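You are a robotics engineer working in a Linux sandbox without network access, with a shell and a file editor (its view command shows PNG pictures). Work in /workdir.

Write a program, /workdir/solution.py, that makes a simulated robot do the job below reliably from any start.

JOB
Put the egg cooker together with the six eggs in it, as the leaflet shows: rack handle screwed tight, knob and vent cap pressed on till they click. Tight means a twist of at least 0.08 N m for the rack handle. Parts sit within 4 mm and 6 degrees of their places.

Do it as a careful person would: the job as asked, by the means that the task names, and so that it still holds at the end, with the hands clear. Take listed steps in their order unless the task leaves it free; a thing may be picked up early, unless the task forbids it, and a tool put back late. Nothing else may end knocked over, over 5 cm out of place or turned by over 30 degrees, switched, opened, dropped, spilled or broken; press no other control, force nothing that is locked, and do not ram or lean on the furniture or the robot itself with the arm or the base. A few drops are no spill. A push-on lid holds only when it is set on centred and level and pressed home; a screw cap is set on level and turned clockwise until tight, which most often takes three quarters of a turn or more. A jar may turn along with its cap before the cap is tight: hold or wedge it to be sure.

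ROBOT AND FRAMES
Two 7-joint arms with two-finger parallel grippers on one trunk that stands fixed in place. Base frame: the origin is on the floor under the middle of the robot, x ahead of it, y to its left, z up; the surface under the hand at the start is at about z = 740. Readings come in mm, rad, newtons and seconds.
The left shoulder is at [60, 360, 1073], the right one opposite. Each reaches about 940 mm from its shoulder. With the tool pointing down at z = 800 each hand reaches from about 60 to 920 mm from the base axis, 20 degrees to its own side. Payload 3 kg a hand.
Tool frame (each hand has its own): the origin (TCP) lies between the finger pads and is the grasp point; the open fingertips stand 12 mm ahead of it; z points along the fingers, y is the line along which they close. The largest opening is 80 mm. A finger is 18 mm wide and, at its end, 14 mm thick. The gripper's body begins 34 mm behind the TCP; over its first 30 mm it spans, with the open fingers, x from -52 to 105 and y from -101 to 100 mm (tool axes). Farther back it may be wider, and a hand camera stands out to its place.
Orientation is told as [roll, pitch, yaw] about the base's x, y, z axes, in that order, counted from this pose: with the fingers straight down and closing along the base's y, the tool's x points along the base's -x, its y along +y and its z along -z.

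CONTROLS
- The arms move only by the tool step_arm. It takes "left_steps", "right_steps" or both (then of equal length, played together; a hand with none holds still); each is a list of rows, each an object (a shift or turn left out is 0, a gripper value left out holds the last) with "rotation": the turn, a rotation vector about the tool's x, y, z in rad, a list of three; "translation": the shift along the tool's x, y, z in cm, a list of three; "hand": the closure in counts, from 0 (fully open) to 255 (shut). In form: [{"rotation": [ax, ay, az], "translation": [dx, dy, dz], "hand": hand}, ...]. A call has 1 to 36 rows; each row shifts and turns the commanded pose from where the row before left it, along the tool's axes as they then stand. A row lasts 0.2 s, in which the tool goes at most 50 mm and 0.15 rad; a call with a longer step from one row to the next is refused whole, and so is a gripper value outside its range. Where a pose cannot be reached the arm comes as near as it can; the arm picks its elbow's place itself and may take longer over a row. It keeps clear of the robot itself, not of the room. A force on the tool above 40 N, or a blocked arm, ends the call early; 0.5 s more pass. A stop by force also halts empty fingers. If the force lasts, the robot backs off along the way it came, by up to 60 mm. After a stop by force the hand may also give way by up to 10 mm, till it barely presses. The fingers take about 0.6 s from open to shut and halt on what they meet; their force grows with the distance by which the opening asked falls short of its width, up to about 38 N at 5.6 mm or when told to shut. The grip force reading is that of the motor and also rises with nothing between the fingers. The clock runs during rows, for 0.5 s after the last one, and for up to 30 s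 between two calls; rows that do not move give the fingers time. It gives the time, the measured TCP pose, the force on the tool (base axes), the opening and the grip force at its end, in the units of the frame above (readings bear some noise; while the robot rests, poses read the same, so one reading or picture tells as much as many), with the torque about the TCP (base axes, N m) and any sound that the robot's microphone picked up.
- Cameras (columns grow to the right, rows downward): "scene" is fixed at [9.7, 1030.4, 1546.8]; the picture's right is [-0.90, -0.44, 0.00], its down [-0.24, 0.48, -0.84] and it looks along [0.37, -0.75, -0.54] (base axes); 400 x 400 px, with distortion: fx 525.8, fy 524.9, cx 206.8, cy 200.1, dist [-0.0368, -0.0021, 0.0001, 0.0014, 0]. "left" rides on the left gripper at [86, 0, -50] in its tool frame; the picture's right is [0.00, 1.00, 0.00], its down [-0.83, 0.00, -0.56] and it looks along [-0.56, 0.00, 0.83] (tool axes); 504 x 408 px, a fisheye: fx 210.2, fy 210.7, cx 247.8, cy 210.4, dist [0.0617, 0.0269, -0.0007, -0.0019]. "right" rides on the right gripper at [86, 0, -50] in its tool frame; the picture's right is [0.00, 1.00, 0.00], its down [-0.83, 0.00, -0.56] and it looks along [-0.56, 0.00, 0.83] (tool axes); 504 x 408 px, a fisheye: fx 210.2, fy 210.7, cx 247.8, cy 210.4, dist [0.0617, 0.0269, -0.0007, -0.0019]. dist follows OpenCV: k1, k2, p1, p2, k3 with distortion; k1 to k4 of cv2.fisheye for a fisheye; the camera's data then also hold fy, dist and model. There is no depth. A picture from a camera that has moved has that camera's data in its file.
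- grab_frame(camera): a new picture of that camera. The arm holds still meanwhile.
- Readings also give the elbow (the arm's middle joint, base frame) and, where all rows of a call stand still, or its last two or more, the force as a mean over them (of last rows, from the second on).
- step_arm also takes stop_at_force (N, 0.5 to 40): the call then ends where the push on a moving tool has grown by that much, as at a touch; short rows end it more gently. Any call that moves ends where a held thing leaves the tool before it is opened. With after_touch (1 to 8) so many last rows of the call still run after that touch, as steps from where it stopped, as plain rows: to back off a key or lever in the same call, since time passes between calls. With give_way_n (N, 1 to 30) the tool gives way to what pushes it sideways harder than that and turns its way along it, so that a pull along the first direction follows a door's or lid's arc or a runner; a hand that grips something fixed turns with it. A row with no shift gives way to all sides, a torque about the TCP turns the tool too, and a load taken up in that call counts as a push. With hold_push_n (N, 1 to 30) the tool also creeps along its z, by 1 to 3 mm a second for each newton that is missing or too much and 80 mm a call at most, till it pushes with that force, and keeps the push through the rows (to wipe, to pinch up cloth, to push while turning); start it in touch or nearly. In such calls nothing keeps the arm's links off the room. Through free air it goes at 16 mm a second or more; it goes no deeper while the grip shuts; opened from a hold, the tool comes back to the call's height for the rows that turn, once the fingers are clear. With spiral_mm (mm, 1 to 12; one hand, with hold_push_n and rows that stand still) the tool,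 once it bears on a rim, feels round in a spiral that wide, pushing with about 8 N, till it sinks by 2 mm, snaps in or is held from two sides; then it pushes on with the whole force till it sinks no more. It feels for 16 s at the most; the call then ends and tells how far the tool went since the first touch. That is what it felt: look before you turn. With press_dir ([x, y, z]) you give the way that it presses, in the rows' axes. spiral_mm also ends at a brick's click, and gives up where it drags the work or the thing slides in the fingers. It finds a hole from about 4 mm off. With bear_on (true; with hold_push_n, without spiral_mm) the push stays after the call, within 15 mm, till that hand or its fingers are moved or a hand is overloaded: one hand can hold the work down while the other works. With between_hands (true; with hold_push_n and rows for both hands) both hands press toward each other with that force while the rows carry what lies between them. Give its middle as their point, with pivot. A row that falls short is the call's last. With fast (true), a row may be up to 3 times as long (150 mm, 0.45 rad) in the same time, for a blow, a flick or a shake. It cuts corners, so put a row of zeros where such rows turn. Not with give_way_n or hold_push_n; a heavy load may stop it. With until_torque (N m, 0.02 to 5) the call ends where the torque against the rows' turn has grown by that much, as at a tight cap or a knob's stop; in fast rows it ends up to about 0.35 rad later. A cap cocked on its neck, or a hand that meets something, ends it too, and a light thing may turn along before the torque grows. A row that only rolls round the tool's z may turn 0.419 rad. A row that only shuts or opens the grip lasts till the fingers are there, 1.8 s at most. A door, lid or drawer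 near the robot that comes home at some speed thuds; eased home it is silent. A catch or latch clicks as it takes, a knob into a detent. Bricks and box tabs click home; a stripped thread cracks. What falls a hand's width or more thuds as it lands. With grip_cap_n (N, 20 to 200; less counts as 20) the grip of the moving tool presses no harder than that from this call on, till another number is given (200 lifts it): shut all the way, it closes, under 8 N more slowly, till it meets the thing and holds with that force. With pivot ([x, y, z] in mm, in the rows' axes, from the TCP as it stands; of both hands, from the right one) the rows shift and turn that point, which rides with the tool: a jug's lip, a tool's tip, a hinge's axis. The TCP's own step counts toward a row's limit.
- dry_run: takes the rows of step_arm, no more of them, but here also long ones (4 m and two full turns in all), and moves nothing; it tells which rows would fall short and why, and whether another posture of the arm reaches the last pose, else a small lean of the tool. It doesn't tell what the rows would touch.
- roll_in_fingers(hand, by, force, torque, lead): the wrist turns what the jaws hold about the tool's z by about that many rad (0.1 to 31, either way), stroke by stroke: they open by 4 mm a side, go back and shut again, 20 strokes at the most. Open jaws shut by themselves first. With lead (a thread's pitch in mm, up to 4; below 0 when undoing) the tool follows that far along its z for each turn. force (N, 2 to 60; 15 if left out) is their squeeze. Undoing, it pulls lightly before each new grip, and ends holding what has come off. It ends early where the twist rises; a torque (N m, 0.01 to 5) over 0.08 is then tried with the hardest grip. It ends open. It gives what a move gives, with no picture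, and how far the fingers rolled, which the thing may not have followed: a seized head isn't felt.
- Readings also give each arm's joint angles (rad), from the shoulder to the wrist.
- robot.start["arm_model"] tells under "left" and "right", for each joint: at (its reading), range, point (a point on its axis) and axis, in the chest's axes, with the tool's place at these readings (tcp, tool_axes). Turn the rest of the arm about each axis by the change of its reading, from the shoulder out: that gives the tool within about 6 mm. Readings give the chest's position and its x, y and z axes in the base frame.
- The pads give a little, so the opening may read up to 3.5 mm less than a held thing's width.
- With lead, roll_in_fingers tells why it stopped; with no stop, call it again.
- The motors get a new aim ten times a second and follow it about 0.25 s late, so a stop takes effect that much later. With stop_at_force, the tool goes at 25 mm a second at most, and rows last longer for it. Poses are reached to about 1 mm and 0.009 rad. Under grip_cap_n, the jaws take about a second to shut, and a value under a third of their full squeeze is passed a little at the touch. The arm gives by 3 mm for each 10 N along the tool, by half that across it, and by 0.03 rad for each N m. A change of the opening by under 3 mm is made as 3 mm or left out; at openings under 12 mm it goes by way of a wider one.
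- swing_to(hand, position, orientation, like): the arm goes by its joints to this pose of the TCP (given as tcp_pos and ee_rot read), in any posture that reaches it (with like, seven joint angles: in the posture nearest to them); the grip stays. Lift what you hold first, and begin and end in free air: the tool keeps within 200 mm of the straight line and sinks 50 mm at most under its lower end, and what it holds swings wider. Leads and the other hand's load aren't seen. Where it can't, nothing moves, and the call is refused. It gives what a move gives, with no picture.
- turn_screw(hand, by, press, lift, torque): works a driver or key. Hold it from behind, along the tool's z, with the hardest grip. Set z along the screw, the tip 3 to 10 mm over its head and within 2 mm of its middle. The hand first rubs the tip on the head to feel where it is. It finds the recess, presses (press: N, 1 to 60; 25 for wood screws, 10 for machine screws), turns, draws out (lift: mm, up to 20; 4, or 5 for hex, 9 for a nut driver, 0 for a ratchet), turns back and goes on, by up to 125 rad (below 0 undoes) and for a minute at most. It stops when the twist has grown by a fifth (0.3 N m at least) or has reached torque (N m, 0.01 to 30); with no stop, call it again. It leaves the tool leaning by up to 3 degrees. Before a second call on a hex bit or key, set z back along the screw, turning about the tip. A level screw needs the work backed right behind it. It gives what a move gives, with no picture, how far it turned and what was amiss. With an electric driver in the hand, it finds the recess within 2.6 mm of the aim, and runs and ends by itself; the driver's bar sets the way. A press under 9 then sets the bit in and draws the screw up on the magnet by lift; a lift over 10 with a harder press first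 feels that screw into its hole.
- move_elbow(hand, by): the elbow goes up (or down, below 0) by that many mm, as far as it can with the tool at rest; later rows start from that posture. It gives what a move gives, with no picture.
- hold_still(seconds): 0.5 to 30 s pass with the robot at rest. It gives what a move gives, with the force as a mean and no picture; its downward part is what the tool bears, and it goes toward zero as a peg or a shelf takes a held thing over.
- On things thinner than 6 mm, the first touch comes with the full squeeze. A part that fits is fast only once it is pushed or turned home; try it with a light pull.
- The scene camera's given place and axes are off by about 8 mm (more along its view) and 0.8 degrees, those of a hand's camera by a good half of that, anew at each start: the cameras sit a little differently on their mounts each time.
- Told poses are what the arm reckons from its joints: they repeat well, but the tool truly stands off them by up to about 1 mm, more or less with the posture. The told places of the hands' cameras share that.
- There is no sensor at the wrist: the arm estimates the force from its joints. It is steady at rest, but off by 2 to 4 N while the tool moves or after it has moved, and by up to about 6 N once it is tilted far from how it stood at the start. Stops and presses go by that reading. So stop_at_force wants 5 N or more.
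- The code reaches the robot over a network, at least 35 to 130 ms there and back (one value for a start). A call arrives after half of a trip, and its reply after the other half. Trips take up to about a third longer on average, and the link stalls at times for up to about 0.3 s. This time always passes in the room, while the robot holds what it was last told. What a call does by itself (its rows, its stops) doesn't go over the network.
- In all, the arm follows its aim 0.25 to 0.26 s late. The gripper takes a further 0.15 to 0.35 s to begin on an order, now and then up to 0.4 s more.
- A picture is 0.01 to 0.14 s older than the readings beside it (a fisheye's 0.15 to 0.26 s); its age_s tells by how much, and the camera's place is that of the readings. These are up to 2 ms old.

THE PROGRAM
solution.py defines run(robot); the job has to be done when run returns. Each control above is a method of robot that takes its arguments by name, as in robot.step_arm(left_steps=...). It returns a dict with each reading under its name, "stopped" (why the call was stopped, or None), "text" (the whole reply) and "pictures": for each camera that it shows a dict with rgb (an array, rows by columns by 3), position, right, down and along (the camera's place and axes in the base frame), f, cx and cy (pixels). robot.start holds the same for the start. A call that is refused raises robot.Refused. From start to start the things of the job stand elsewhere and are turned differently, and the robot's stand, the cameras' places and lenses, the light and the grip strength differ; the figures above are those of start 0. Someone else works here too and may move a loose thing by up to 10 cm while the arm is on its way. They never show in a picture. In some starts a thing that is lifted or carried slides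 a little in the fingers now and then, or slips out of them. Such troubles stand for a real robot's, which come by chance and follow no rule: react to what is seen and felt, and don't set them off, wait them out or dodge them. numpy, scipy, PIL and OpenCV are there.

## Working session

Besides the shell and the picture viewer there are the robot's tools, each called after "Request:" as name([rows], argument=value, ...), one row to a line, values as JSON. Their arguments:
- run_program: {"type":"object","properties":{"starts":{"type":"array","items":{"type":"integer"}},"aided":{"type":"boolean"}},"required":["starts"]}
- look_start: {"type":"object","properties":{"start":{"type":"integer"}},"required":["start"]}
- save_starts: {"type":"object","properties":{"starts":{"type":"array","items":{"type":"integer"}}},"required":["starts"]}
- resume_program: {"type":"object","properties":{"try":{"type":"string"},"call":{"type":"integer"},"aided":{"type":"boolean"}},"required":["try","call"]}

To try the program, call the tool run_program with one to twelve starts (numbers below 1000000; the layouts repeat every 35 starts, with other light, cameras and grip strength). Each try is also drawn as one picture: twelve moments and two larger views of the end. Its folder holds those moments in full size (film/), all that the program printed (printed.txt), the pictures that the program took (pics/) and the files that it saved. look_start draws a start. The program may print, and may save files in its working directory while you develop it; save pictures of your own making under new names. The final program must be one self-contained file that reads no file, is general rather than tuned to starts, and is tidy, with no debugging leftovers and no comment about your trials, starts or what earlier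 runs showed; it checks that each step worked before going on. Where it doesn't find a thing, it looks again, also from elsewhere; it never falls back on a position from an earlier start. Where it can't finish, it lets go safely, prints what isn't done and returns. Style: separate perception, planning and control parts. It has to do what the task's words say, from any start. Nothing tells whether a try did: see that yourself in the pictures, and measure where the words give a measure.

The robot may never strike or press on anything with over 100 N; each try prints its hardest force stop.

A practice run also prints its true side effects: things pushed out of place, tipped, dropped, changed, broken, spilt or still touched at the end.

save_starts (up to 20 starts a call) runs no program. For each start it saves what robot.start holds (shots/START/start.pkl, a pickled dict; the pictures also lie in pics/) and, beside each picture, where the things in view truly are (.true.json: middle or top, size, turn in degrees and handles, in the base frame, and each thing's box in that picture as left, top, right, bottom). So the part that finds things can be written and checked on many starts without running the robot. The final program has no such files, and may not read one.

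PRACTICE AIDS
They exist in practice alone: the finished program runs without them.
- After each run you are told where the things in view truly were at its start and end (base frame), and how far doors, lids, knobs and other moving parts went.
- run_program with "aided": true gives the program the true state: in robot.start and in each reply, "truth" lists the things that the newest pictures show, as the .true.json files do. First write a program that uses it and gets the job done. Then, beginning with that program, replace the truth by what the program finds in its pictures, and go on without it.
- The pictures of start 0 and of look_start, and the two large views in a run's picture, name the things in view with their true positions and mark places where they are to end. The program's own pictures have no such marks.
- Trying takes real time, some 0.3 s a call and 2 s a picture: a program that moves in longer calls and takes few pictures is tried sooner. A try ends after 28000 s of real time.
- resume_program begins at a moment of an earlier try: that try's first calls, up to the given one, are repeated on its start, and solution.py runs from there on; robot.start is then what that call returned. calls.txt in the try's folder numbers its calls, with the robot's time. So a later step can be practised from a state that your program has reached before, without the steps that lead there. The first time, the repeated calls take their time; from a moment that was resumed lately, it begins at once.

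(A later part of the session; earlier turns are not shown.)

Request:
run_program(starts=[113,123,124,125,126,127,128,140,141,142,143,144])

```text
start 113: the program ran to its end; ended at 723 s after 324 calls; force stops 0; side effects: none; picture: runs/027_start113/film.png
truly, at the start (base frame, mm): egg cooker base middle [584.0, 44.0, 768.0], turned -91.0 degrees; egg rack middle [567.0, 287.0, 765.0], turned -95.0 degrees; fresh egg middle [533.0, -183.0, 772.0], turned -94.0 degrees; fresh egg middle [581.0, -104.0, 768.0], turned -87.0 degrees; fresh egg middle [530.0, -245.0, 772.0], turned -94.0 degrees; fresh egg middle [601.0, -249.0, 772.0], turned -94.0 degrees; fresh egg middle [526.0, -306.0, 772.0], turned -94.0 degrees; fresh egg middle [597.0, -311.0, 772.0], turned -94.0 degrees; upper tier middle [739.0, 295.0, 799.0], turned -86.0 degrees; poaching cup middle [756.0, 128.0, 756.0], turned -92.0 degrees; poaching cup middle [767.0, 40.0, 756.0], turned -90.0 degrees; poaching cup middle [806.0, -42.0, 756.0], turned 112.0 degrees; poaching cup middle [854.0, 63.0, 756.0], turned 126.0 degrees; cooker lid middle [776.0, -234.0, 778.0], turned -92.0 degrees; water beaker middle [638.0, -103.0, 773.0], turned -96.0 degrees; rack handle middle [482.0, -111.0, 762.0], turned -103.0 degrees
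truly, at the end (base frame, mm): egg cooker base middle [585.0, 43.0, 768.0], turned -91.0 degrees; egg rack middle [617.0, 43.0, 805.0], turned -90.0 degrees; fresh egg middle [652.0, 43.0, 813.0], turned -74.0 degrees; fresh egg middle [582.0, 43.0, 812.0], turned -179.0 degrees; fresh egg middle [582.0, -17.0, 813.0], turned -3.0 degrees; fresh egg middle [652.0, -17.0, 813.0], turned -34.0 degrees; fresh egg middle [581.0, 103.0, 813.0], turned -49.0 degrees; upper tier middle [618.0, 44.0, 847.0], turned -91.0 degrees; poaching cup middle [650.0, -7.0, 878.0], turned -1.0 degrees; poaching cup middle [651.0, 92.0, 878.0], turned -88.0 degrees; poaching cup middle [587.0, 95.0, 878.0], turned -140.0 degrees; poaching cup middle [584.0, -4.0, 878.0], turned 119.0 degrees; cooker lid middle [619.0, 45.0, 914.0], turned -91.0 degrees; water beaker middle [502.0, 4.0, 787.0], turned -78.0 degrees; steam vent cap middle [619.0, 45.0, 954.0], turned 168.0 degrees; timer knob middle [507.0, 82.0, 779.0], turned 57.0 degrees

start 123: the program ran to its end; ended at 766 s after 338 calls; force stops 0; side effects: none; picture: runs/027_start123/film.png
truly, at the start (base frame, mm): egg cooker base middle [553.0, 54.0, 768.0], turned -87.0 degrees; egg rack middle [500.0, 299.0, 765.0], turned -88.0 degrees; fresh egg middle [458.0, -177.0, 772.0], turned -86.0 degrees; fresh egg middle [530.0, -172.0, 772.0], turned -86.0 degrees; fresh egg middle [437.0, -100.0, 768.0], turned 87.0 degrees; fresh egg middle [534.0, -234.0, 772.0], turned -86.0 degrees; fresh egg middle [466.0, -301.0, 772.0], turned -86.0 degrees; fresh egg middle [538.0, -296.0, 772.0], turned -86.0 degrees; upper tier middle [739.0, 304.0, 799.0], turned 15.0 degrees; poaching cup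 middle [733.0, 130.0, 756.0], turned 103.0 degrees; poaching cup middle [711.0, -17.0, 756.0], turned -90.0 degrees; poaching cup middle [806.0, 14.0, 756.0], turned -74.0 degrees; poaching cup middle [836.0, -72.0, 756.0], turned -6.0 degrees; cooker lid middle [713.0, -242.0, 778.0], turned 105.0 degrees; water beaker middle [590.0, -90.0, 773.0], turned -92.0 degrees; rack handle middle [525.0, -91.0, 752.0], turned 27.0 degrees
truly, at the end (base frame, mm): egg cooker base middle [550.0, 55.0, 768.0], turned -87.0 degrees; egg rack middle [582.0, 55.0, 805.0], turned -86.0 degrees; fresh egg middle [621.0, -2.0, 812.0], turned -26.0 degrees; fresh egg middle [547.0, 53.0, 813.0], turned 25.0 degrees; fresh egg middle [617.0, 58.0, 813.0], turned 51.0 degrees; fresh egg middle [612.0, 118.0, 813.0], turned 3.0 degrees; fresh egg middle [543.0, 113.0, 812.0], turned -25.0 degrees; fresh egg middle [552.0, -7.0, 813.0], turned -120.0 degrees; upper tier middle [583.0, 58.0, 847.0], turned 93.0 degrees; poaching cup middle [548.0, 106.0, 878.0], turned 128.0 degrees; poaching cup middle [618.0, 10.0, 878.0], turned 110.0 degrees; poaching cup middle [552.0, 6.0, 878.0], turned 175.0 degrees; poaching cup middle [612.0, 110.0, 878.0], turned 6.0 degrees; cooker lid middle [583.0, 59.0, 914.0], turned 93.0 degrees; water beaker middle [471.0, 10.0, 787.0], turned -50.0 degrees; steam vent cap middle [583.0, 59.0, 954.0], turned -126.0 degrees

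start 124: the program ran to its end; ended at 1183 s after 463 calls; force stops 0; side effects: none; picture: runs/027_start124/film.png
truly, at the start (base frame, mm): egg cooker base middle [427.0, -7.0, 768.0], turned -94.0 degrees; egg rack middle [395.0, 244.0, 765.0], turned -171.0 degrees; fresh egg middle [368.0, -220.0, 772.0], turned -90.0 degrees; fresh egg middle [440.0, -220.0, 772.0], turned -90.0 degrees; fresh egg middle [368.0, -282.0, 772.0], turned -90.0 degrees; fresh egg middle [440.0, -282.0, 772.0], turned -90.0 degrees; fresh egg middle [368.0, -344.0, 772.0], turned -90.0 degrees; fresh egg middle [465.0, -431.0, 761.0], turned 5.0 degrees; upper tier middle [592.0, 240.0, 799.0], turned -92.0 degrees; poaching cup middle [719.0, 262.0, 756.0], turned -91.0 degrees; poaching cup middle [604.0, 89.0, 756.0], turned -87.0 degrees; poaching cup middle [602.0, -36.0, 756.0], turned -82.0 degrees; poaching cup middle [702.0, -85.0, 756.0], turned -32.0 degrees; cooker lid middle [644.0, -269.0, 778.0], turned -65.0 degrees; water beaker middle [482.0, -162.0, 773.0], turned -90.0 degrees; rack handle middle [318.0, -160.0, 752.0], turned -89.0 degrees
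truly, at the end (base frame, mm): egg cooker base middle [425.0, -7.0, 768.0], turned -94.0 degrees; egg rack middle [457.0, -10.0, 805.0], turned -95.0 degrees; fresh egg middle [423.0, -7.0, 813.0], turned 124.0 degrees; fresh egg middle [418.0, -67.0, 813.0], turned -118.0 degrees; fresh egg middle [492.0, -13.0, 813.0], turned -85.0 degrees; fresh egg middle [488.0, -73.0, 813.0], turned -118.0 degrees; upper tier middle [459.0, -9.0, 847.0], turned -94.0 degrees; poaching cup middle [496.0, 39.0, 878.0], turned -87.0 degrees; poaching cup middle [423.0, -58.0, 878.0], turned -106.0 degrees; poaching cup middle [430.0, 43.0, 878.0], turned -86.0 degrees; poaching cup middle [488.0, -62.0, 878.0], turned -51.0 degrees; cooker lid middle [459.0, -8.0, 914.0], turned -95.0 degrees; water beaker middle [340.0, -42.0, 787.0], turned -33.0 degrees; steam vent cap middle [459.0, -8.0, 954.0], turned 110.0 degrees; timer knob middle [350.0, 37.0, 779.0], turned -88.0 degrees; dye box middle [392.0, -455.0, 748.0], turned -2.0 degrees

start 125: the program ran to its end; ended at 783 s after 345 calls; force stops 0; side effects: none; picture: runs/027_start125/film.png
truly, at the start (base frame, mm): egg cooker base middle [547.0, -10.0, 768.0], turned -90.0 degrees; egg rack middle [498.0, 311.0, 765.0], turned 72.0 degrees; fresh egg middle [483.0, -216.0, 772.0], turned -90.0 degrees; fresh egg middle [555.0, -216.0, 772.0], turned -90.0 degrees; fresh egg middle [483.0, -278.0, 772.0], turned -90.0 degrees; fresh egg middle [555.0, -278.0, 772.0], turned -90.0 degrees; fresh egg middle [483.0, -340.0, 772.0], turned -90.0 degrees; fresh egg middle [555.0, -340.0, 772.0], turned -90.0 degrees; upper tier middle [755.0, 243.0, 799.0], turned -108.0 degrees; poaching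 cup middle [715.0, 66.0, 756.0], turned -166.0 degrees; poaching cup middle [726.0, -15.0, 756.0], turned -96.0 degrees; poaching cup middle [712.0, -94.0, 756.0], turned -97.0 degrees; poaching cup middle [810.0, -63.0, 756.0], turned -103.0 degrees; cooker lid middle [702.0, -280.0, 778.0], turned -83.0 degrees; water beaker middle [533.0, 160.0, 773.0], turned 8.0 degrees; rack handle middle [452.0, -155.0, 762.0], turned -89.0 degrees
truly, at the end (base frame, mm): egg cooker base middle [547.0, -10.0, 768.0], turned -90.0 degrees; egg rack middle [578.0, -10.0, 805.0], turned 90.0 degrees; fresh egg middle [543.0, 50.0, 813.0], turned -56.0 degrees; fresh egg middle [543.0, -10.0, 813.0], turned 25.0 degrees; fresh egg middle [614.0, 50.0, 813.0], turned -32.0 degrees; fresh egg middle [613.0, -70.0, 813.0], turned -26.0 degrees; fresh egg middle [543.0, -70.0, 813.0], turned 5.0 degrees; fresh egg middle [613.0, -10.0, 813.0], turned -95.0 degrees; upper tier middle [578.0, -11.0, 847.0], turned -90.0 degrees; poaching cup middle [547.0, 39.0, 878.0], turned 118.0 degrees; poaching cup middle [547.0, -61.0, 878.0], turned -92.0 degrees; poaching cup middle [613.0, 42.0, 878.0], turned 179.0 degrees; poaching cup middle [612.0, -61.0, 878.0], turned -154.0 degrees; cooker lid middle [577.0, -11.0, 914.0], turned -90.0 degrees; water beaker middle [465.0, -50.0, 787.0], turned 9.0 degrees; steam vent cap middle [577.0, -11.0, 954.0], turned 109.0 degrees

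start 126: the program ran to its end; ended at 747 s after 332 calls; force stops 0; side effects: none; picture: runs/027_start126/film.png
truly, at the start (base frame, mm): egg cooker base middle [403.0, 39.0, 768.0], turned -91.0 degrees; egg rack middle [351.0, 293.0, 765.0], turned 178.0 degrees; fresh egg middle [288.0, -117.0, 768.0], turned 24.0 degrees; fresh egg middle [409.0, -187.0, 772.0], turned -93.0 degrees; fresh egg middle [334.0, -245.0, 772.0], turned -93.0 degrees; fresh egg middle [406.0, -249.0, 772.0], turned -93.0 degrees; fresh egg middle [253.0, -280.0, 768.0], turned -53.0 degrees; fresh egg middle [403.0, -311.0, 772.0], turned -93.0 degrees; upper tier middle [542.0, 290.0, 799.0], turned -92.0 degrees; poaching cup middle [564.0, 124.0, 756.0], turned 11.0 degrees; poaching cup middle [682.0, -102.0, 756.0], turned 125.0 degrees; poaching cup middle [567.0, -50.0, 756.0], turned -90.0 degrees; poaching cup middle [685.0, 233.0, 756.0], turned 87.0 degrees; cooker lid middle [541.0, -196.0, 778.0], turned 93.0 degrees; water beaker middle [432.0, -112.0, 773.0], turned -90.0 degrees; rack handle middle [379.0, -110.0, 752.0], turned -137.0 degrees
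truly, at the end (base frame, mm): egg cooker base middle [404.0, 38.0, 768.0], turned -91.0 degrees; egg rack middle [436.0, 37.0, 805.0], turned -90.0 degrees; fresh egg middle [401.0, 37.0, 813.0], turned -58.0 degrees; fresh egg middle [471.0, -22.0, 813.0], turned -86.0 degrees; fresh egg middle [471.0, 37.0, 813.0], turned -52.0 degrees; fresh egg middle [401.0, -23.0, 813.0], turned -113.0 degrees; upper tier middle [438.0, 38.0, 847.0], turned -91.0 degrees; poaching cup middle [407.0, 88.0, 878.0], turned -20.0 degrees; poaching cup middle [470.0, 87.0, 878.0], turned 124.0 degrees; poaching cup middle [405.0, -12.0, 878.0], turned -4.0 degrees; poaching cup middle [470.0, -13.0, 878.0], turned 91.0 degrees; cooker lid middle [439.0, 38.0, 914.0], turned 90.0 degrees; water beaker middle [322.0, -1.0, 787.0], turned -100.0 degrees; steam vent cap middle [439.0, 38.0, 954.0], turned -126.0 degrees; timer knob middle [326.0, 77.0, 779.0], turned -2.0 degrees; yolk ball middle [489.0, 492.0, 755.0], turned -90.0 degrees

start 127: the program ran to its end; ended at 1375 s after 522 calls; force stops 0; side effects: none; picture: runs/027_start127/film.png
truly, at the start (base frame, mm): egg cooker base middle [611.0, -54.0, 768.0], turned -90.0 degrees; egg rack middle [525.0, 217.0, 765.0], turned -89.0 degrees; fresh egg middle [535.0, -276.0, 772.0], turned -102.0 degrees; fresh egg middle [606.0, -291.0, 772.0], turned -102.0 degrees; fresh egg middle [522.0, -337.0, 772.0], turned -102.0 degrees; fresh egg middle [593.0, -352.0, 772.0], turned -102.0 degrees; fresh egg middle [509.0, -397.0, 772.0], turned -102.0 degrees; fresh egg middle [580.0, -412.0, 772.0], turned -102.0 degrees; upper tier middle [738.0, 214.0, 799.0], turned 89.0 degrees; poaching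 cup middle [790.0, 43.0, 756.0], turned -94.0 degrees; poaching cup middle [767.0, -60.0, 756.0], turned -90.0 degrees; poaching cup middle [814.0, -145.0, 756.0], turned 100.0 degrees; poaching cup middle [883.0, -275.0, 756.0], turned 104.0 degrees; cooker lid middle [737.0, -322.0, 778.0], turned -88.0 degrees; water beaker middle [844.0, -39.0, 773.0], turned -166.0 degrees; rack handle middle [568.0, -196.0, 752.0], turned 159.0 degrees
truly, at the end (base frame, mm): egg cooker base middle [612.0, -54.0, 768.0], turned -90.0 degrees; egg rack middle [644.0, -53.0, 805.0], turned -89.0 degrees; fresh egg middle [609.0, 7.0, 812.0], turned -29.0 degrees; fresh egg middle [610.0, -53.0, 813.0], turned 78.0 degrees; fresh egg middle [680.0, -113.0, 813.0], turned -58.0 degrees; fresh egg middle [610.0, -113.0, 813.0], turned -171.0 degrees; upper tier middle [644.0, -54.0, 847.0], turned 90.0 degrees; poaching cup middle [610.0, -105.0, 878.0], turned 128.0 degrees; poaching cup middle [678.0, -102.0, 878.0], turned 37.0 degrees; poaching cup middle [611.0, -4.0, 878.0], turned 99.0 degrees; poaching cup middle [676.0, -4.0, 878.0], turned 106.0 degrees; cooker lid middle [644.0, -54.0, 914.0], turned -90.0 degrees; water beaker middle [530.0, -95.0, 787.0], turned -110.0 degrees; steam vent cap middle [644.0, -54.0, 954.0], turned -110.0 degrees; timer knob middle [533.0, -16.0, 779.0], turned 49.0 degrees; dye box middle [542.0, -505.0, 748.0], turned -2.0 degrees

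start 128: the program ran to its end; ended at 747 s after 341 calls; force stops 0; side effects: none; picture: runs/027_start128/film.png
truly, at the start (base frame, mm): egg cooker base middle [504.0, 48.0, 768.0], turned -94.0 degrees; egg rack middle [457.0, 290.0, 765.0], turned -87.0 degrees; fresh egg middle [673.0, 64.0, 768.0], turned 156.0 degrees; fresh egg middle [505.0, -184.0, 772.0], turned -95.0 degrees; fresh egg middle [428.0, -240.0, 772.0], turned -95.0 degrees; fresh egg middle [500.0, -246.0, 772.0], turned -95.0 degrees; fresh egg middle [347.0, -296.0, 768.0], turned -118.0 degrees; fresh egg middle [495.0, -308.0, 772.0], turned -95.0 degrees; upper tier middle [620.0, 311.0, 799.0], turned -90.0 degrees; poaching cup middle [677.0, 157.0, 756.0], turned -96.0 degrees; poaching cup middle [766.0, 163.0, 756.0], turned 73.0 degrees; poaching cup middle [683.0, -67.0, 756.0], turned -105.0 degrees; poaching cup middle [781.0, -21.0, 756.0], turned -82.0 degrees; cooker lid middle [634.0, -223.0, 778.0], turned -88.0 degrees; water beaker middle [795.0, -97.0, 773.0], turned 75.0 degrees; rack handle middle [440.0, -103.0, 752.0], turned -166.0 degrees
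truly, at the end (base frame, mm): egg cooker base middle [502.0, 46.0, 768.0], turned -93.0 degrees; egg rack middle [536.0, 45.0, 805.0], turned -93.0 degrees; fresh egg middle [571.0, 43.0, 812.0], turned 149.0 degrees; fresh egg middle [499.0, -14.0, 813.0], turned -120.0 degrees; fresh egg middle [569.0, -17.0, 813.0], turned -134.0 degrees; fresh egg middle [574.0, 103.0, 812.0], turned -122.0 degrees; fresh egg middle [501.0, 47.0, 812.0], turned 89.0 degrees; fresh egg middle [504.0, 106.0, 813.0], turned -37.0 degrees; upper tier middle [536.0, 45.0, 847.0], turned -93.0 degrees; poaching cup middle [572.0, 93.0, 878.0], turned -96.0 degrees; poaching cup middle [567.0, -7.0, 878.0], turned 71.0 degrees; poaching cup middle [502.0, -4.0, 878.0], turned -96.0 degrees; poaching cup middle [506.0, 97.0, 878.0], turned -100.0 degrees; cooker lid middle [536.0, 47.0, 914.0], turned -93.0 degrees; water beaker middle [418.0, 11.0, 787.0], turned 71.0 degrees; steam vent cap middle [536.0, 47.0, 954.0], turned 177.0 degrees

start 140: the program ran to its end; ended at 857 s after 397 calls; force stops 0; side effects: none; picture: runs/027_start140/film.png
truly, at the start (base frame, mm): egg cooker base middle [447.0, -59.0, 768.0], turned -90.0 degrees; egg rack middle [400.0, 242.0, 765.0], turned -32.0 degrees; fresh egg middle [523.0, -288.0, 768.0], turned -126.0 degrees; fresh egg middle [440.0, -270.0, 772.0], turned -90.0 degrees; fresh egg middle [325.0, -234.0, 768.0], turned 74.0 degrees; fresh egg middle [510.0, -363.0, 768.0], turned -99.0 degrees; fresh egg middle [368.0, -394.0, 772.0], turned -90.0 degrees; fresh egg middle [440.0, -394.0, 772.0], turned -90.0 degrees; upper tier middle [647.0, 210.0, 799.0], turned 172.0 degrees; poaching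 cup middle [699.0, 73.0, 756.0], turned 172.0 degrees; poaching cup middle [611.0, -12.0, 756.0], turned -67.0 degrees; poaching cup middle [619.0, -133.0, 756.0], turned -97.0 degrees; poaching cup middle [731.0, -86.0, 756.0], turned 23.0 degrees; cooker lid middle [675.0, -305.0, 778.0], turned -81.0 degrees; water beaker middle [441.0, -202.0, 773.0], turned -85.0 degrees; rack handle middle [379.0, -185.0, 752.0], turned 109.0 degrees
truly, at the end (base frame, mm): egg cooker base middle [447.0, -60.0, 768.0], turned -91.0 degrees; egg rack middle [479.0, -61.0, 805.0], turned -89.0 degrees; fresh egg middle [515.0, -121.0, 813.0], turned -26.0 degrees; fresh egg middle [444.0, -2.0, 813.0], turned 159.0 degrees; fresh egg middle [445.0, -61.0, 813.0], turned 52.0 degrees; fresh egg middle [514.0, -1.0, 812.0], turned -29.0 degrees; fresh egg middle [445.0, -122.0, 813.0], turned -155.0 degrees; upper tier middle [480.0, -61.0, 847.0], turned 90.0 degrees; poaching cup middle [512.0, -113.0, 878.0], turned 168.0 degrees; poaching cup middle [449.0, -12.0, 878.0], turned -83.0 degrees; poaching cup middle [447.0, -111.0, 878.0], turned -70.0 degrees; poaching cup middle [513.0, -11.0, 878.0], turned 24.0 degrees; cooker lid middle [481.0, -62.0, 914.0], turned -89.0 degrees; water beaker middle [365.0, -99.0, 787.0], turned -135.0 degrees; steam vent cap middle [481.0, -62.0, 954.0], turned 177.0 degrees; timer knob middle [369.0, -21.0, 779.0], turned -56.0 degrees

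start 141: the program ran to its end; ended at 763 s after 324 calls; force stops 0; side effects: none; picture: runs/027_start141/film.png
truly, at the start (base frame, mm): egg cooker base middle [397.0, 91.0, 768.0], turned -90.0 degrees; egg rack middle [357.0, 372.0, 765.0], turned -30.0 degrees; fresh egg middle [318.0, -119.0, 772.0], turned -90.0 degrees; fresh egg middle [390.0, -119.0, 772.0], turned -90.0 degrees; fresh egg middle [359.0, -309.0, 768.0], turned -91.0 degrees; fresh egg middle [390.0, -181.0, 772.0], turned -90.0 degrees; fresh egg middle [247.0, -286.0, 768.0], turned 109.0 degrees; fresh egg middle [390.0, -243.0, 772.0], turned -90.0 degrees; upper tier middle [597.0, 366.0, 799.0], turned 67.0 degrees; poaching cup middle [565.0, 182.0, 756.0], turned -99.0 degrees; poaching cup middle [592.0, 96.0, 756.0], turned -95.0 degrees; poaching cup middle [646.0, -79.0, 756.0], turned -179.0 degrees; poaching cup middle [600.0, 8.0, 756.0], turned 152.0 degrees; cooker lid middle [585.0, -231.0, 778.0], turned -3.0 degrees; water beaker middle [450.0, -87.0, 773.0], turned -85.0 degrees; rack handle middle [307.0, -52.0, 762.0], turned -104.0 degrees
truly, at the end (base frame, mm): egg cooker base middle [395.0, 92.0, 768.0], turned -91.0 degrees; egg rack middle [428.0, 91.0, 805.0], turned -90.0 degrees; fresh egg middle [393.0, 91.0, 813.0], turned 114.0 degrees; fresh egg middle [392.0, 31.0, 813.0], turned -99.0 degrees; fresh egg middle [462.0, 31.0, 813.0], turned -127.0 degrees; fresh egg middle [463.0, 91.0, 813.0], turned 108.0 degrees; upper tier middle [428.0, 92.0, 847.0], turned 89.0 degrees; poaching cup middle [459.0, 41.0, 878.0], turned -138.0 degrees; poaching cup middle [461.0, 140.0, 878.0], turned -93.0 degrees; poaching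 cup middle [394.0, 41.0, 878.0], turned -153.0 degrees; poaching cup middle [394.0, 142.0, 878.0], turned 157.0 degrees; cooker lid middle [428.0, 93.0, 914.0], turned 89.0 degrees; water beaker middle [312.0, 52.0, 787.0], turned -85.0 degrees; steam vent cap middle [428.0, 93.0, 954.0], turned -113.0 degrees; timer knob middle [317.0, 131.0, 779.0], turned 5.0 degrees; yolk ball middle [489.0, 542.0, 755.0], turned -90.0 degrees

start 142: the program ran to its end; ended at 698 s after 313 calls; force stops 0; side effects: none; picture: runs/027_start142/film.png
truly, at the start (base frame, mm): egg cooker base middle [497.0, 61.0, 768.0], turned -86.0 degrees; egg rack middle [469.0, 297.0, 765.0], turned -90.0 degrees; fresh egg middle [425.0, -176.0, 772.0], turned -87.0 degrees; fresh egg middle [497.0, -172.0, 772.0], turned -87.0 degrees; fresh egg middle [428.0, -238.0, 772.0], turned -87.0 degrees; fresh egg middle [500.0, -234.0, 772.0], turned -87.0 degrees; fresh egg middle [431.0, -299.0, 772.0], turned -87.0 degrees; fresh egg middle [776.0, -181.0, 768.0], turned -151.0 degrees; upper tier middle [635.0, 293.0, 799.0], turned -92.0 degrees; poaching cup middle [770.0, 286.0, 756.0], turned -111.0 degrees; poaching cup middle [684.0, 77.0, 756.0], turned -175.0 degrees; poaching cup middle [677.0, -15.0, 756.0], turned -92.0 degrees; poaching cup middle [786.0, -40.0, 756.0], turned -5.0 degrees; cooker lid middle [637.0, -222.0, 778.0], turned -88.0 degrees; water beaker middle [510.0, -95.0, 773.0], turned -80.0 degrees; rack handle middle [393.0, -98.0, 752.0], turned 116.0 degrees
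truly, at the end (base frame, mm): egg cooker base middle [497.0, 60.0, 768.0], turned -86.0 degrees; egg rack middle [530.0, 63.0, 805.0], turned -85.0 degrees; fresh egg middle [500.0, 0.0, 813.0], turned -27.0 degrees; fresh egg middle [570.0, 6.0, 813.0], turned -28.0 degrees; fresh egg middle [560.0, 125.0, 813.0], turned -29.0 degrees; fresh egg middle [495.0, 60.0, 813.0], turned 24.0 degrees; fresh egg middle [490.0, 119.0, 813.0], turned -18.0 degrees; fresh egg middle [565.0, 65.0, 813.0], turned -127.0 degrees; upper tier middle [530.0, 64.0, 847.0], turned -86.0 degrees; poaching cup middle [567.0, 16.0, 878.0], turned -110.0 degrees; poaching cup middle [558.0, 115.0, 878.0], turned -176.0 degrees; poaching cup middle [501.0, 11.0, 878.0], turned -96.0 degrees; poaching cup middle [493.0, 111.0, 878.0], turned -13.0 degrees; cooker lid middle [531.0, 65.0, 914.0], turned -86.0 degrees; water beaker middle [418.0, 15.0, 787.0], turned -47.0 degrees; steam vent cap middle [531.0, 65.0, 954.0], turned -3.0 degrees

start 143: the program ran to its end; ended at 840 s after 360 calls; force stops 0; side effects: none; picture: runs/027_start143/film.png
truly, at the start (base frame, mm): egg cooker base middle [555.0, -4.0, 768.0], turned -89.0 degrees; egg rack middle [504.0, 262.0, 765.0], turned -81.0 degrees; fresh egg middle [449.0, -229.0, 772.0], turned -90.0 degrees; fresh egg middle [521.0, -229.0, 772.0], turned -90.0 degrees; fresh egg middle [449.0, -291.0, 772.0], turned -90.0 degrees; fresh egg middle [521.0, -291.0, 772.0], turned -90.0 degrees; fresh egg middle [449.0, -353.0, 772.0], turned -90.0 degrees; fresh egg middle [521.0, -353.0, 772.0], turned -90.0 degrees; upper tier middle [696.0, 241.0, 799.0], turned -99.0 degrees; poaching cup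 middle [729.0, 81.0, 756.0], turned 9.0 degrees; poaching cup middle [716.0, -5.0, 756.0], turned -91.0 degrees; poaching cup middle [808.0, -33.0, 756.0], turned 108.0 degrees; poaching cup middle [817.0, -122.0, 756.0], turned 89.0 degrees; cooker lid middle [687.0, -272.0, 778.0], turned -88.0 degrees; water beaker middle [571.0, -155.0, 773.0], turned 28.0 degrees; rack handle middle [502.0, -148.0, 752.0], turned -16.0 degrees
truly, at the end (base frame, mm): egg cooker base middle [555.0, -4.0, 768.0], turned -89.0 degrees; egg rack middle [588.0, -3.0, 805.0], turned -88.0 degrees; fresh egg middle [624.0, -62.0, 813.0], turned -54.0 degrees; fresh egg middle [553.0, -4.0, 813.0], turned 25.0 degrees; fresh egg middle [551.0, 56.0, 813.0], turned -23.0 degrees; fresh egg middle [554.0, -64.0, 813.0], turned -159.0 degrees; fresh egg middle [622.0, -2.0, 813.0], turned -162.0 degrees; upper tier middle [588.0, -5.0, 847.0], turned -89.0 degrees; poaching cup middle [554.0, 45.0, 878.0], turned 11.0 degrees; poaching cup middle [622.0, -54.0, 878.0], turned 77.0 degrees; poaching cup middle [619.0, 46.0, 878.0], turned 162.0 degrees; poaching cup middle [555.0, -55.0, 878.0], turned 85.0 degrees; cooker lid middle [588.0, -7.0, 914.0], turned -89.0 degrees; water beaker middle [474.0, -45.0, 787.0], turned 69.0 degrees; steam vent cap middle [588.0, -7.0, 954.0], turned 79.0 degrees; timer knob middle [476.0, 33.0, 779.0], turned -68.0 degrees

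start 144: the program ran to its end; ended at 1047 s after 418 calls; force stops 0; side effects: none; picture: runs/027_start144/film.png
truly, at the start (base frame, mm): egg cooker base middle [481.0, -42.0, 768.0], turned -87.0 degrees; egg rack middle [449.0, 189.0, 765.0], turned -82.0 degrees; fresh egg middle [403.0, -291.0, 772.0], turned -95.0 degrees; fresh egg middle [475.0, -298.0, 772.0], turned -95.0 degrees; fresh egg middle [397.0, -353.0, 772.0], turned -95.0 degrees; fresh egg middle [469.0, -360.0, 772.0], turned -95.0 degrees; fresh egg middle [391.0, -415.0, 772.0], turned -95.0 degrees; fresh egg middle [463.0, -422.0, 772.0], turned -95.0 degrees; upper tier middle [700.0, 205.0, 799.0], turned 81.0 degrees; poaching cup middle [649.0, 24.0, 756.0], turned -103.0 degrees; poaching cup middle [659.0, -56.0, 756.0], turned -87.0 degrees; poaching cup middle [663.0, -135.0, 756.0], turned -91.0 degrees; poaching cup middle [746.0, -144.0, 756.0], turned -32.0 degrees; cooker lid middle [668.0, -345.0, 778.0], turned -83.0 degrees; water beaker middle [763.0, 57.0, 773.0], turned 2.0 degrees; rack handle middle [441.0, -207.0, 752.0], turned -19.0 degrees
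truly, at the end (base frame, mm): egg cooker base middle [482.0, -44.0, 768.0], turned -86.0 degrees; egg rack middle [515.0, -43.0, 805.0], turned -85.0 degrees; fresh egg middle [555.0, -100.0, 813.0], turned -51.0 degrees; fresh egg middle [550.0, -40.0, 813.0], turned -102.0 degrees; fresh egg middle [476.0, 14.0, 813.0], turned -28.0 degrees; fresh egg middle [481.0, -46.0, 813.0], turned 129.0 degrees; fresh egg middle [485.0, -105.0, 813.0], turned -118.0 degrees; upper tier middle [516.0, -43.0, 847.0], turned 93.0 degrees; poaching cup middle [551.0, -90.0, 878.0], turned 72.0 degrees; poaching cup middle [544.0, 10.0, 878.0], turned 137.0 degrees; poaching cup middle [486.0, -94.0, 878.0], turned -77.0 degrees; poaching cup middle [480.0, 6.0, 878.0], turned -35.0 degrees; cooker lid middle [516.0, -41.0, 914.0], turned -86.0 degrees; water beaker middle [403.0, -89.0, 787.0], turned 15.0 degrees; steam vent cap middle [516.0, -41.0, 954.0], turned 58.0 degrees; timer knob middle [402.0, -11.0, 779.0], turned -38.0 degrees
```

```bash
cd /workdir; ls runs/027_start124 runs/027_start124/film | head -40; cat dev/seat.py; for d in runs/027_*; do echo $d; grep TROUBLE $d/log.txt | sort | uniq -c | cut -c1-100; done
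```

```text
runs/027_start124:
calls.txt
exam.pkl
film
film.png
locs.pkl
log.txt
pics
printed.txt
shots.pkl
solution.py

runs/027_start124/film:
00_0s.png
01_26s.png
02_76s.png
03_138s.png
04_179s.png
05_232s.png
06_360s.png
07_448s.png
08_556s.png
09_807s.png
10_1010s.png
11_1183s.png
import pickle,glob,re,sys,numpy as np
# last known truth (tilt, z) of every thing from the hand pictures
for d in sorted(glob.glob(sys.argv[1])):
    S=pickle.load(open(d+'/shots.pkl','rb')); last={}
    for i,s in enumerate(S):
        for t in s.get('truth') or []:
            if t['centre'][2]>795 or 'knob' in t['name'] or 'beaker' in t['name']:
                c=np.array(t['centre']); k=next((k for k in last if k[0]==t['name'] and np.linalg.norm(np.array(last[k]['centre'])[:2]-c[:2])<12),(t['name'],i,len(last)))
                last[k]=dict(t,i=i)
    base=[t for s in S for t in s.get('truth') or [] if 'rack' in t['name'] and 'handle' not in t['name']][-1]['centre']
    o={}
    for t in last.values():
        if np.linalg.norm(np.array(t['centre'])[:2]-base[:2])<135 and t['centre'][2]<960 and not ('fresh' in t['name'] and t['centre'][2]>820): o.setdefault(t['name'].split()[-1],[]).append('%s'%t['tilt']+('@%.0f'%t['centre'][2] if 'handle' in t['name'] else ''))
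    print(d[5:],' '.join(k+':'+','.join(v) for k,v in o.items()))
runs/027_start113
runs/027_start123
runs/027_start124
      1 > TROUBLE stopped in row 7 (left hand): the held thing left the tool; the commanded pose is 
      1 > TROUBLE the egg isn't where it was
      1 > TROUBLE the poaching cup slipped out of the fingers
      1 > TROUBLE the timer knob isn't where it was
      1 > TROUBLE the vent cap isn't where it was
runs/027_start125
runs/027_start126
runs/027_start127
      1 > TROUBLE stopped in row 20 (right hand): the arm was blocked (forearm on something outside)
      4 > TROUBLE stopped in row 21 (right hand): the arm was blocked (forearm on something outside)
      1 > TROUBLE stopped in row 22 (right hand): the arm was blocked (forearm on something outside)
      1 > TROUBLE stopped in row 29 (right hand): the arm was blocked (forearm on something outside)
      1 > TROUBLE stopped in row 36 (right hand): the arm was blocked (forearm on something outside)
      1 > TROUBLE the poaching cup isn't where it was
runs/027_start128
runs/027_start140
      1 > TROUBLE the egg can't be set down as it lies in the fingers
runs/027_start141
runs/027_start142
runs/027_start143
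      1 > TROUBLE the poaching cup isn't where it was
runs/027_start144
      1 > TROUBLE stopped in row 4 (right hand): the held thing left the tool; the commanded pose is
      2 > TROUBLE stopped in row 6 (right hand): the held thing left the tool; the commanded pose is
      3 > TROUBLE the poaching cup slipped out of the fingers
```

```bash
cd /workdir; grep -n -B4 -A1 'TROUBLE' runs/027_start127/log.txt | grep -v '  locate' | cut -c1-220; cat runs/027_start127/printed.txt
```

```text
474-#308 swin l 0 {'position': [400.0, 520.0, 1080.0], 'orientation': [0, 0, 0], 'like': [-0.4400335002771512, -0.5429438366584123, 2.992094862432603e-07, 2.5801266846961255, 0.00010421742339916021, 1.1044938388960515, -
475-#309 step r 21  t832.9 [815.4, -145.6, 793.1] [0.0, 0.2, 25.1] F [-1.2, 2.2, -0.5] w 68.0 g 0.2  
476-#310 shot 75 right 
478:> TROUBLE the poaching cup isn't where it was
479-#311 step r 13  t836.3 [814.4, -145.5, 1020.8] [-0.1, 0.1, 25.1] F [-1.4, 1.9, -2.1] w 68.0 g 0.1  
--
539-> SEATED poaching cup True [ 0.9 -0.4 -0.7] 2.2 q3 0.524
540-> plan poaching cup SHIFT right 16.9 [(18.0, array([ 873., -185.,  773.]), 40, 183), (18.0, array([604., 180., 772.]), 40, 183)]
541-#354 step l 20  t962.4 [399.0, 520.0, 1081.6] [0.2, 0.0, 0.0] F [0.0, -1.0, 0.0] w 62.2 g 0.0  
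542-#355 step r 30  t968.7 [877.8, -185.2, 853.9] [-0.3, 41.0, -177.6] F [2.0, 2.4, -0.2] w 66.8 g 0.1 stopped in row 29 (right hand): the arm was blocked (forearm on something outside); the commanded pose is now the mea
543:> TROUBLE stopped in row 29 (right hand): the arm was blocked (forearm on something outside); the commanded pose is now the measured one
544-#356 step r 10  t971.2 [877.9, -185.0, 1017.5] [-0.3, 40.8, -177.6] F [0.4, 0.9, -0.4] w 66.8 g 0.0  [('the right forearm leant on something, up to 10 N', ''), ('stops so far', 1)]
--
552-> plan poaching cup SHIFT right 18.5 [(18.0, array([ 877., -185.,  769.]), 40, 183), (18.0, array([607., 180., 768.]), 40, 183)]
553-#361 step r 23  t990.4 [881.8, -184.3, 854.0] [-1.0, 40.6, -178.2] F [0.4, 2.0, 0.2] w 68.6 g 0.1 stopped in row 22 (right hand): the arm was blocked (forearm on something outside); the commanded pose is now the meas
554:> TROUBLE stopped in row 22 (right hand): the arm was blocked (forearm on something outside); the commanded pose is now the measured one
555-#362 step r 10  t993.0 [881.4, -184.1, 1018.1] [-1.0, 40.4, -178.2] F [1.1, 1.5, 0.4] w 68.6 g 0.1  [('the right forearm leant on something, up to 11 N', ''), ('hardest press of base, trunk or arm so far', '55 N'), (
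--
563-> plan poaching cup SHIFT right 18.5 [(18.0, array([ 877., -185.,  769.]), 40, 183), (18.0, array([607., 180., 768.]), 40, 183)]
564-#367 step r 23  t1012.0 [881.6, -183.5, 857.8] [-0.1, 41.3, -177.5] F [0.6, 2.1, 0.1] w 66.7 g 0.2 stopped in row 21 (right hand): the arm was blocked (forearm on something outside); the commanded pose is now the mea
565:> TROUBLE stopped in row 21 (right hand): the arm was blocked (forearm on something outside); the commanded pose is now the measured one
566-#368 step r 10  t1014.6 [881.4, -183.5, 1017.0] [-0.1, 41.1, -177.6] F [1.1, 1.1, 0.0] w 66.7 g 0.0  [('the right forearm leant on something, up to 13 N', ''), ('hardest press of base, trunk or arm so far', '55 N'), 
--
574-> plan poaching cup SHIFT right 18.5 [(18.0, array([ 877., -185.,  769.]), 40, 183), (18.0, array([607., 180., 768.]), 40, 183)]
575-#373 step r 23  t1033.7 [882.1, -185.2, 858.7] [0.0, 41.5, -177.4] F [-0.6, 1.0, -0.6] w 68.5 g 0.1 stopped in row 21 (right hand): the arm was blocked (forearm on something outside); the commanded pose is now the me
576:> TROUBLE stopped in row 21 (right hand): the arm was blocked (forearm on something outside); the commanded pose is now the measured one
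577-#374 step r 10  t1036.3 [882.6, -184.8, 1017.1] [0.0, 41.2, -177.4] F [0.4, 1.2, -0.7] w 68.5 g 0.1  [('the right forearm leant on something, up to 11 N', ''), ('hardest press of base, trunk or arm so far', '55 N'), 
--
611-> plan poaching cup SHIFT right 18.5 [(18.0, array([ 877., -185.,  769.]), 40, 182), (18.0, array([607., 180., 768.]), 40, 182)]
612-#402 step r 36  t1102.4 [877.4, -184.8, 845.1] [0.0, 39.9, -177.5] F [1.0, 1.8, -0.6] w 67.7 g 0.1 stopped in row 36 (right hand): the arm was blocked (forearm on something outside); the commanded pose is now the mea
613:> TROUBLE stopped in row 36 (right hand): the arm was blocked (forearm on something outside); the commanded pose is now the measured one
614-#403 step r 10  t1105.0 [877.9, -184.9, 1020.4] [0.0, 39.9, -177.5] F [1.0, 0.7, 0.1] w 67.7 g 0.0  [('hardest press of base, trunk or arm so far', '55 N'), ('stops so far', 5)]
--
622-> plan poaching cup SHIFT right 18.5 [(18.0, array([ 876., -185.,  769.]), 40, 182), (18.0, array([607., 180., 768.]), 40, 182)]
623-#408 step r 23  t1124.0 [877.6, -186.0, 845.7] [0.0, 40.2, -177.6] F [0.4, 2.1, -0.4] w 66.8 g 0.1 stopped in row 21 (right hand): the arm was blocked (forearm on something outside); the commanded pose is now the mea
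624:> TROUBLE stopped in row 21 (right hand): the arm was blocked (forearm on something outside); the commanded pose is now the measured one
625-#409 step r 10  t1126.5 [877.2, -186.2, 1019.7] [0.0, 40.1, -177.7] F [1.8, 1.3, 1.0] w 66.8 g 0.1  [('the right forearm leant on something, up to 5 N', ''), ('hardest press of base, trunk or arm so far', '55 N'), ('
--
633-> plan poaching cup SHIFT right 18.5 [(18.0, array([ 876., -185.,  769.]), 40, 182), (18.0, array([607., 180., 768.]), 40, 182)]
634-#414 step r 23  t1145.5 [877.0, -184.9, 846.0] [0.2, 40.1, -177.8] F [0.8, -0.1, 0.6] w 67.8 g 0.1 stopped in row 21 (right hand): the arm was blocked (forearm on something outside); the commanded pose is now the mea
635:> TROUBLE stopped in row 21 (right hand): the arm was blocked (forearm on something outside); the commanded pose is now the measured one
636-#415 step r 10  t1148.2 [877.2, -183.8, 1020.8] [0.2, 40.0, -177.9] F [0.4, 1.0, -1.3] w 67.8 g 0.0  [('hardest press of base, trunk or arm so far', '55 N'), ('stops so far', 7)]
--
644-> plan poaching cup SHIFT right 18.5 [(18.0, array([ 876., -185.,  769.]), 40, 182), (18.0, array([607., 180., 768.]), 40, 182)]
645-#420 step r 22  t1166.9 [877.2, -185.5, 845.1] [0.1, 39.7, -177.8] F [0.2, 1.6, -0.8] w 67.8 g 0.0 stopped in row 20 (right hand): the arm was blocked (forearm on something outside); the commanded pose is now the mea
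646:> TROUBLE stopped in row 20 (right hand): the arm was blocked (forearm on something outside); the commanded pose is now the measured one
647-#421 step r 10  t1169.5 [876.0, -184.9, 1020.3] [0.1, 39.7, -177.9] F [0.9, 1.0, 1.7] w 67.8 g 0.0  [('hardest press of base, trunk or arm so far', '55 N'), ('stops so far', 8)]
```

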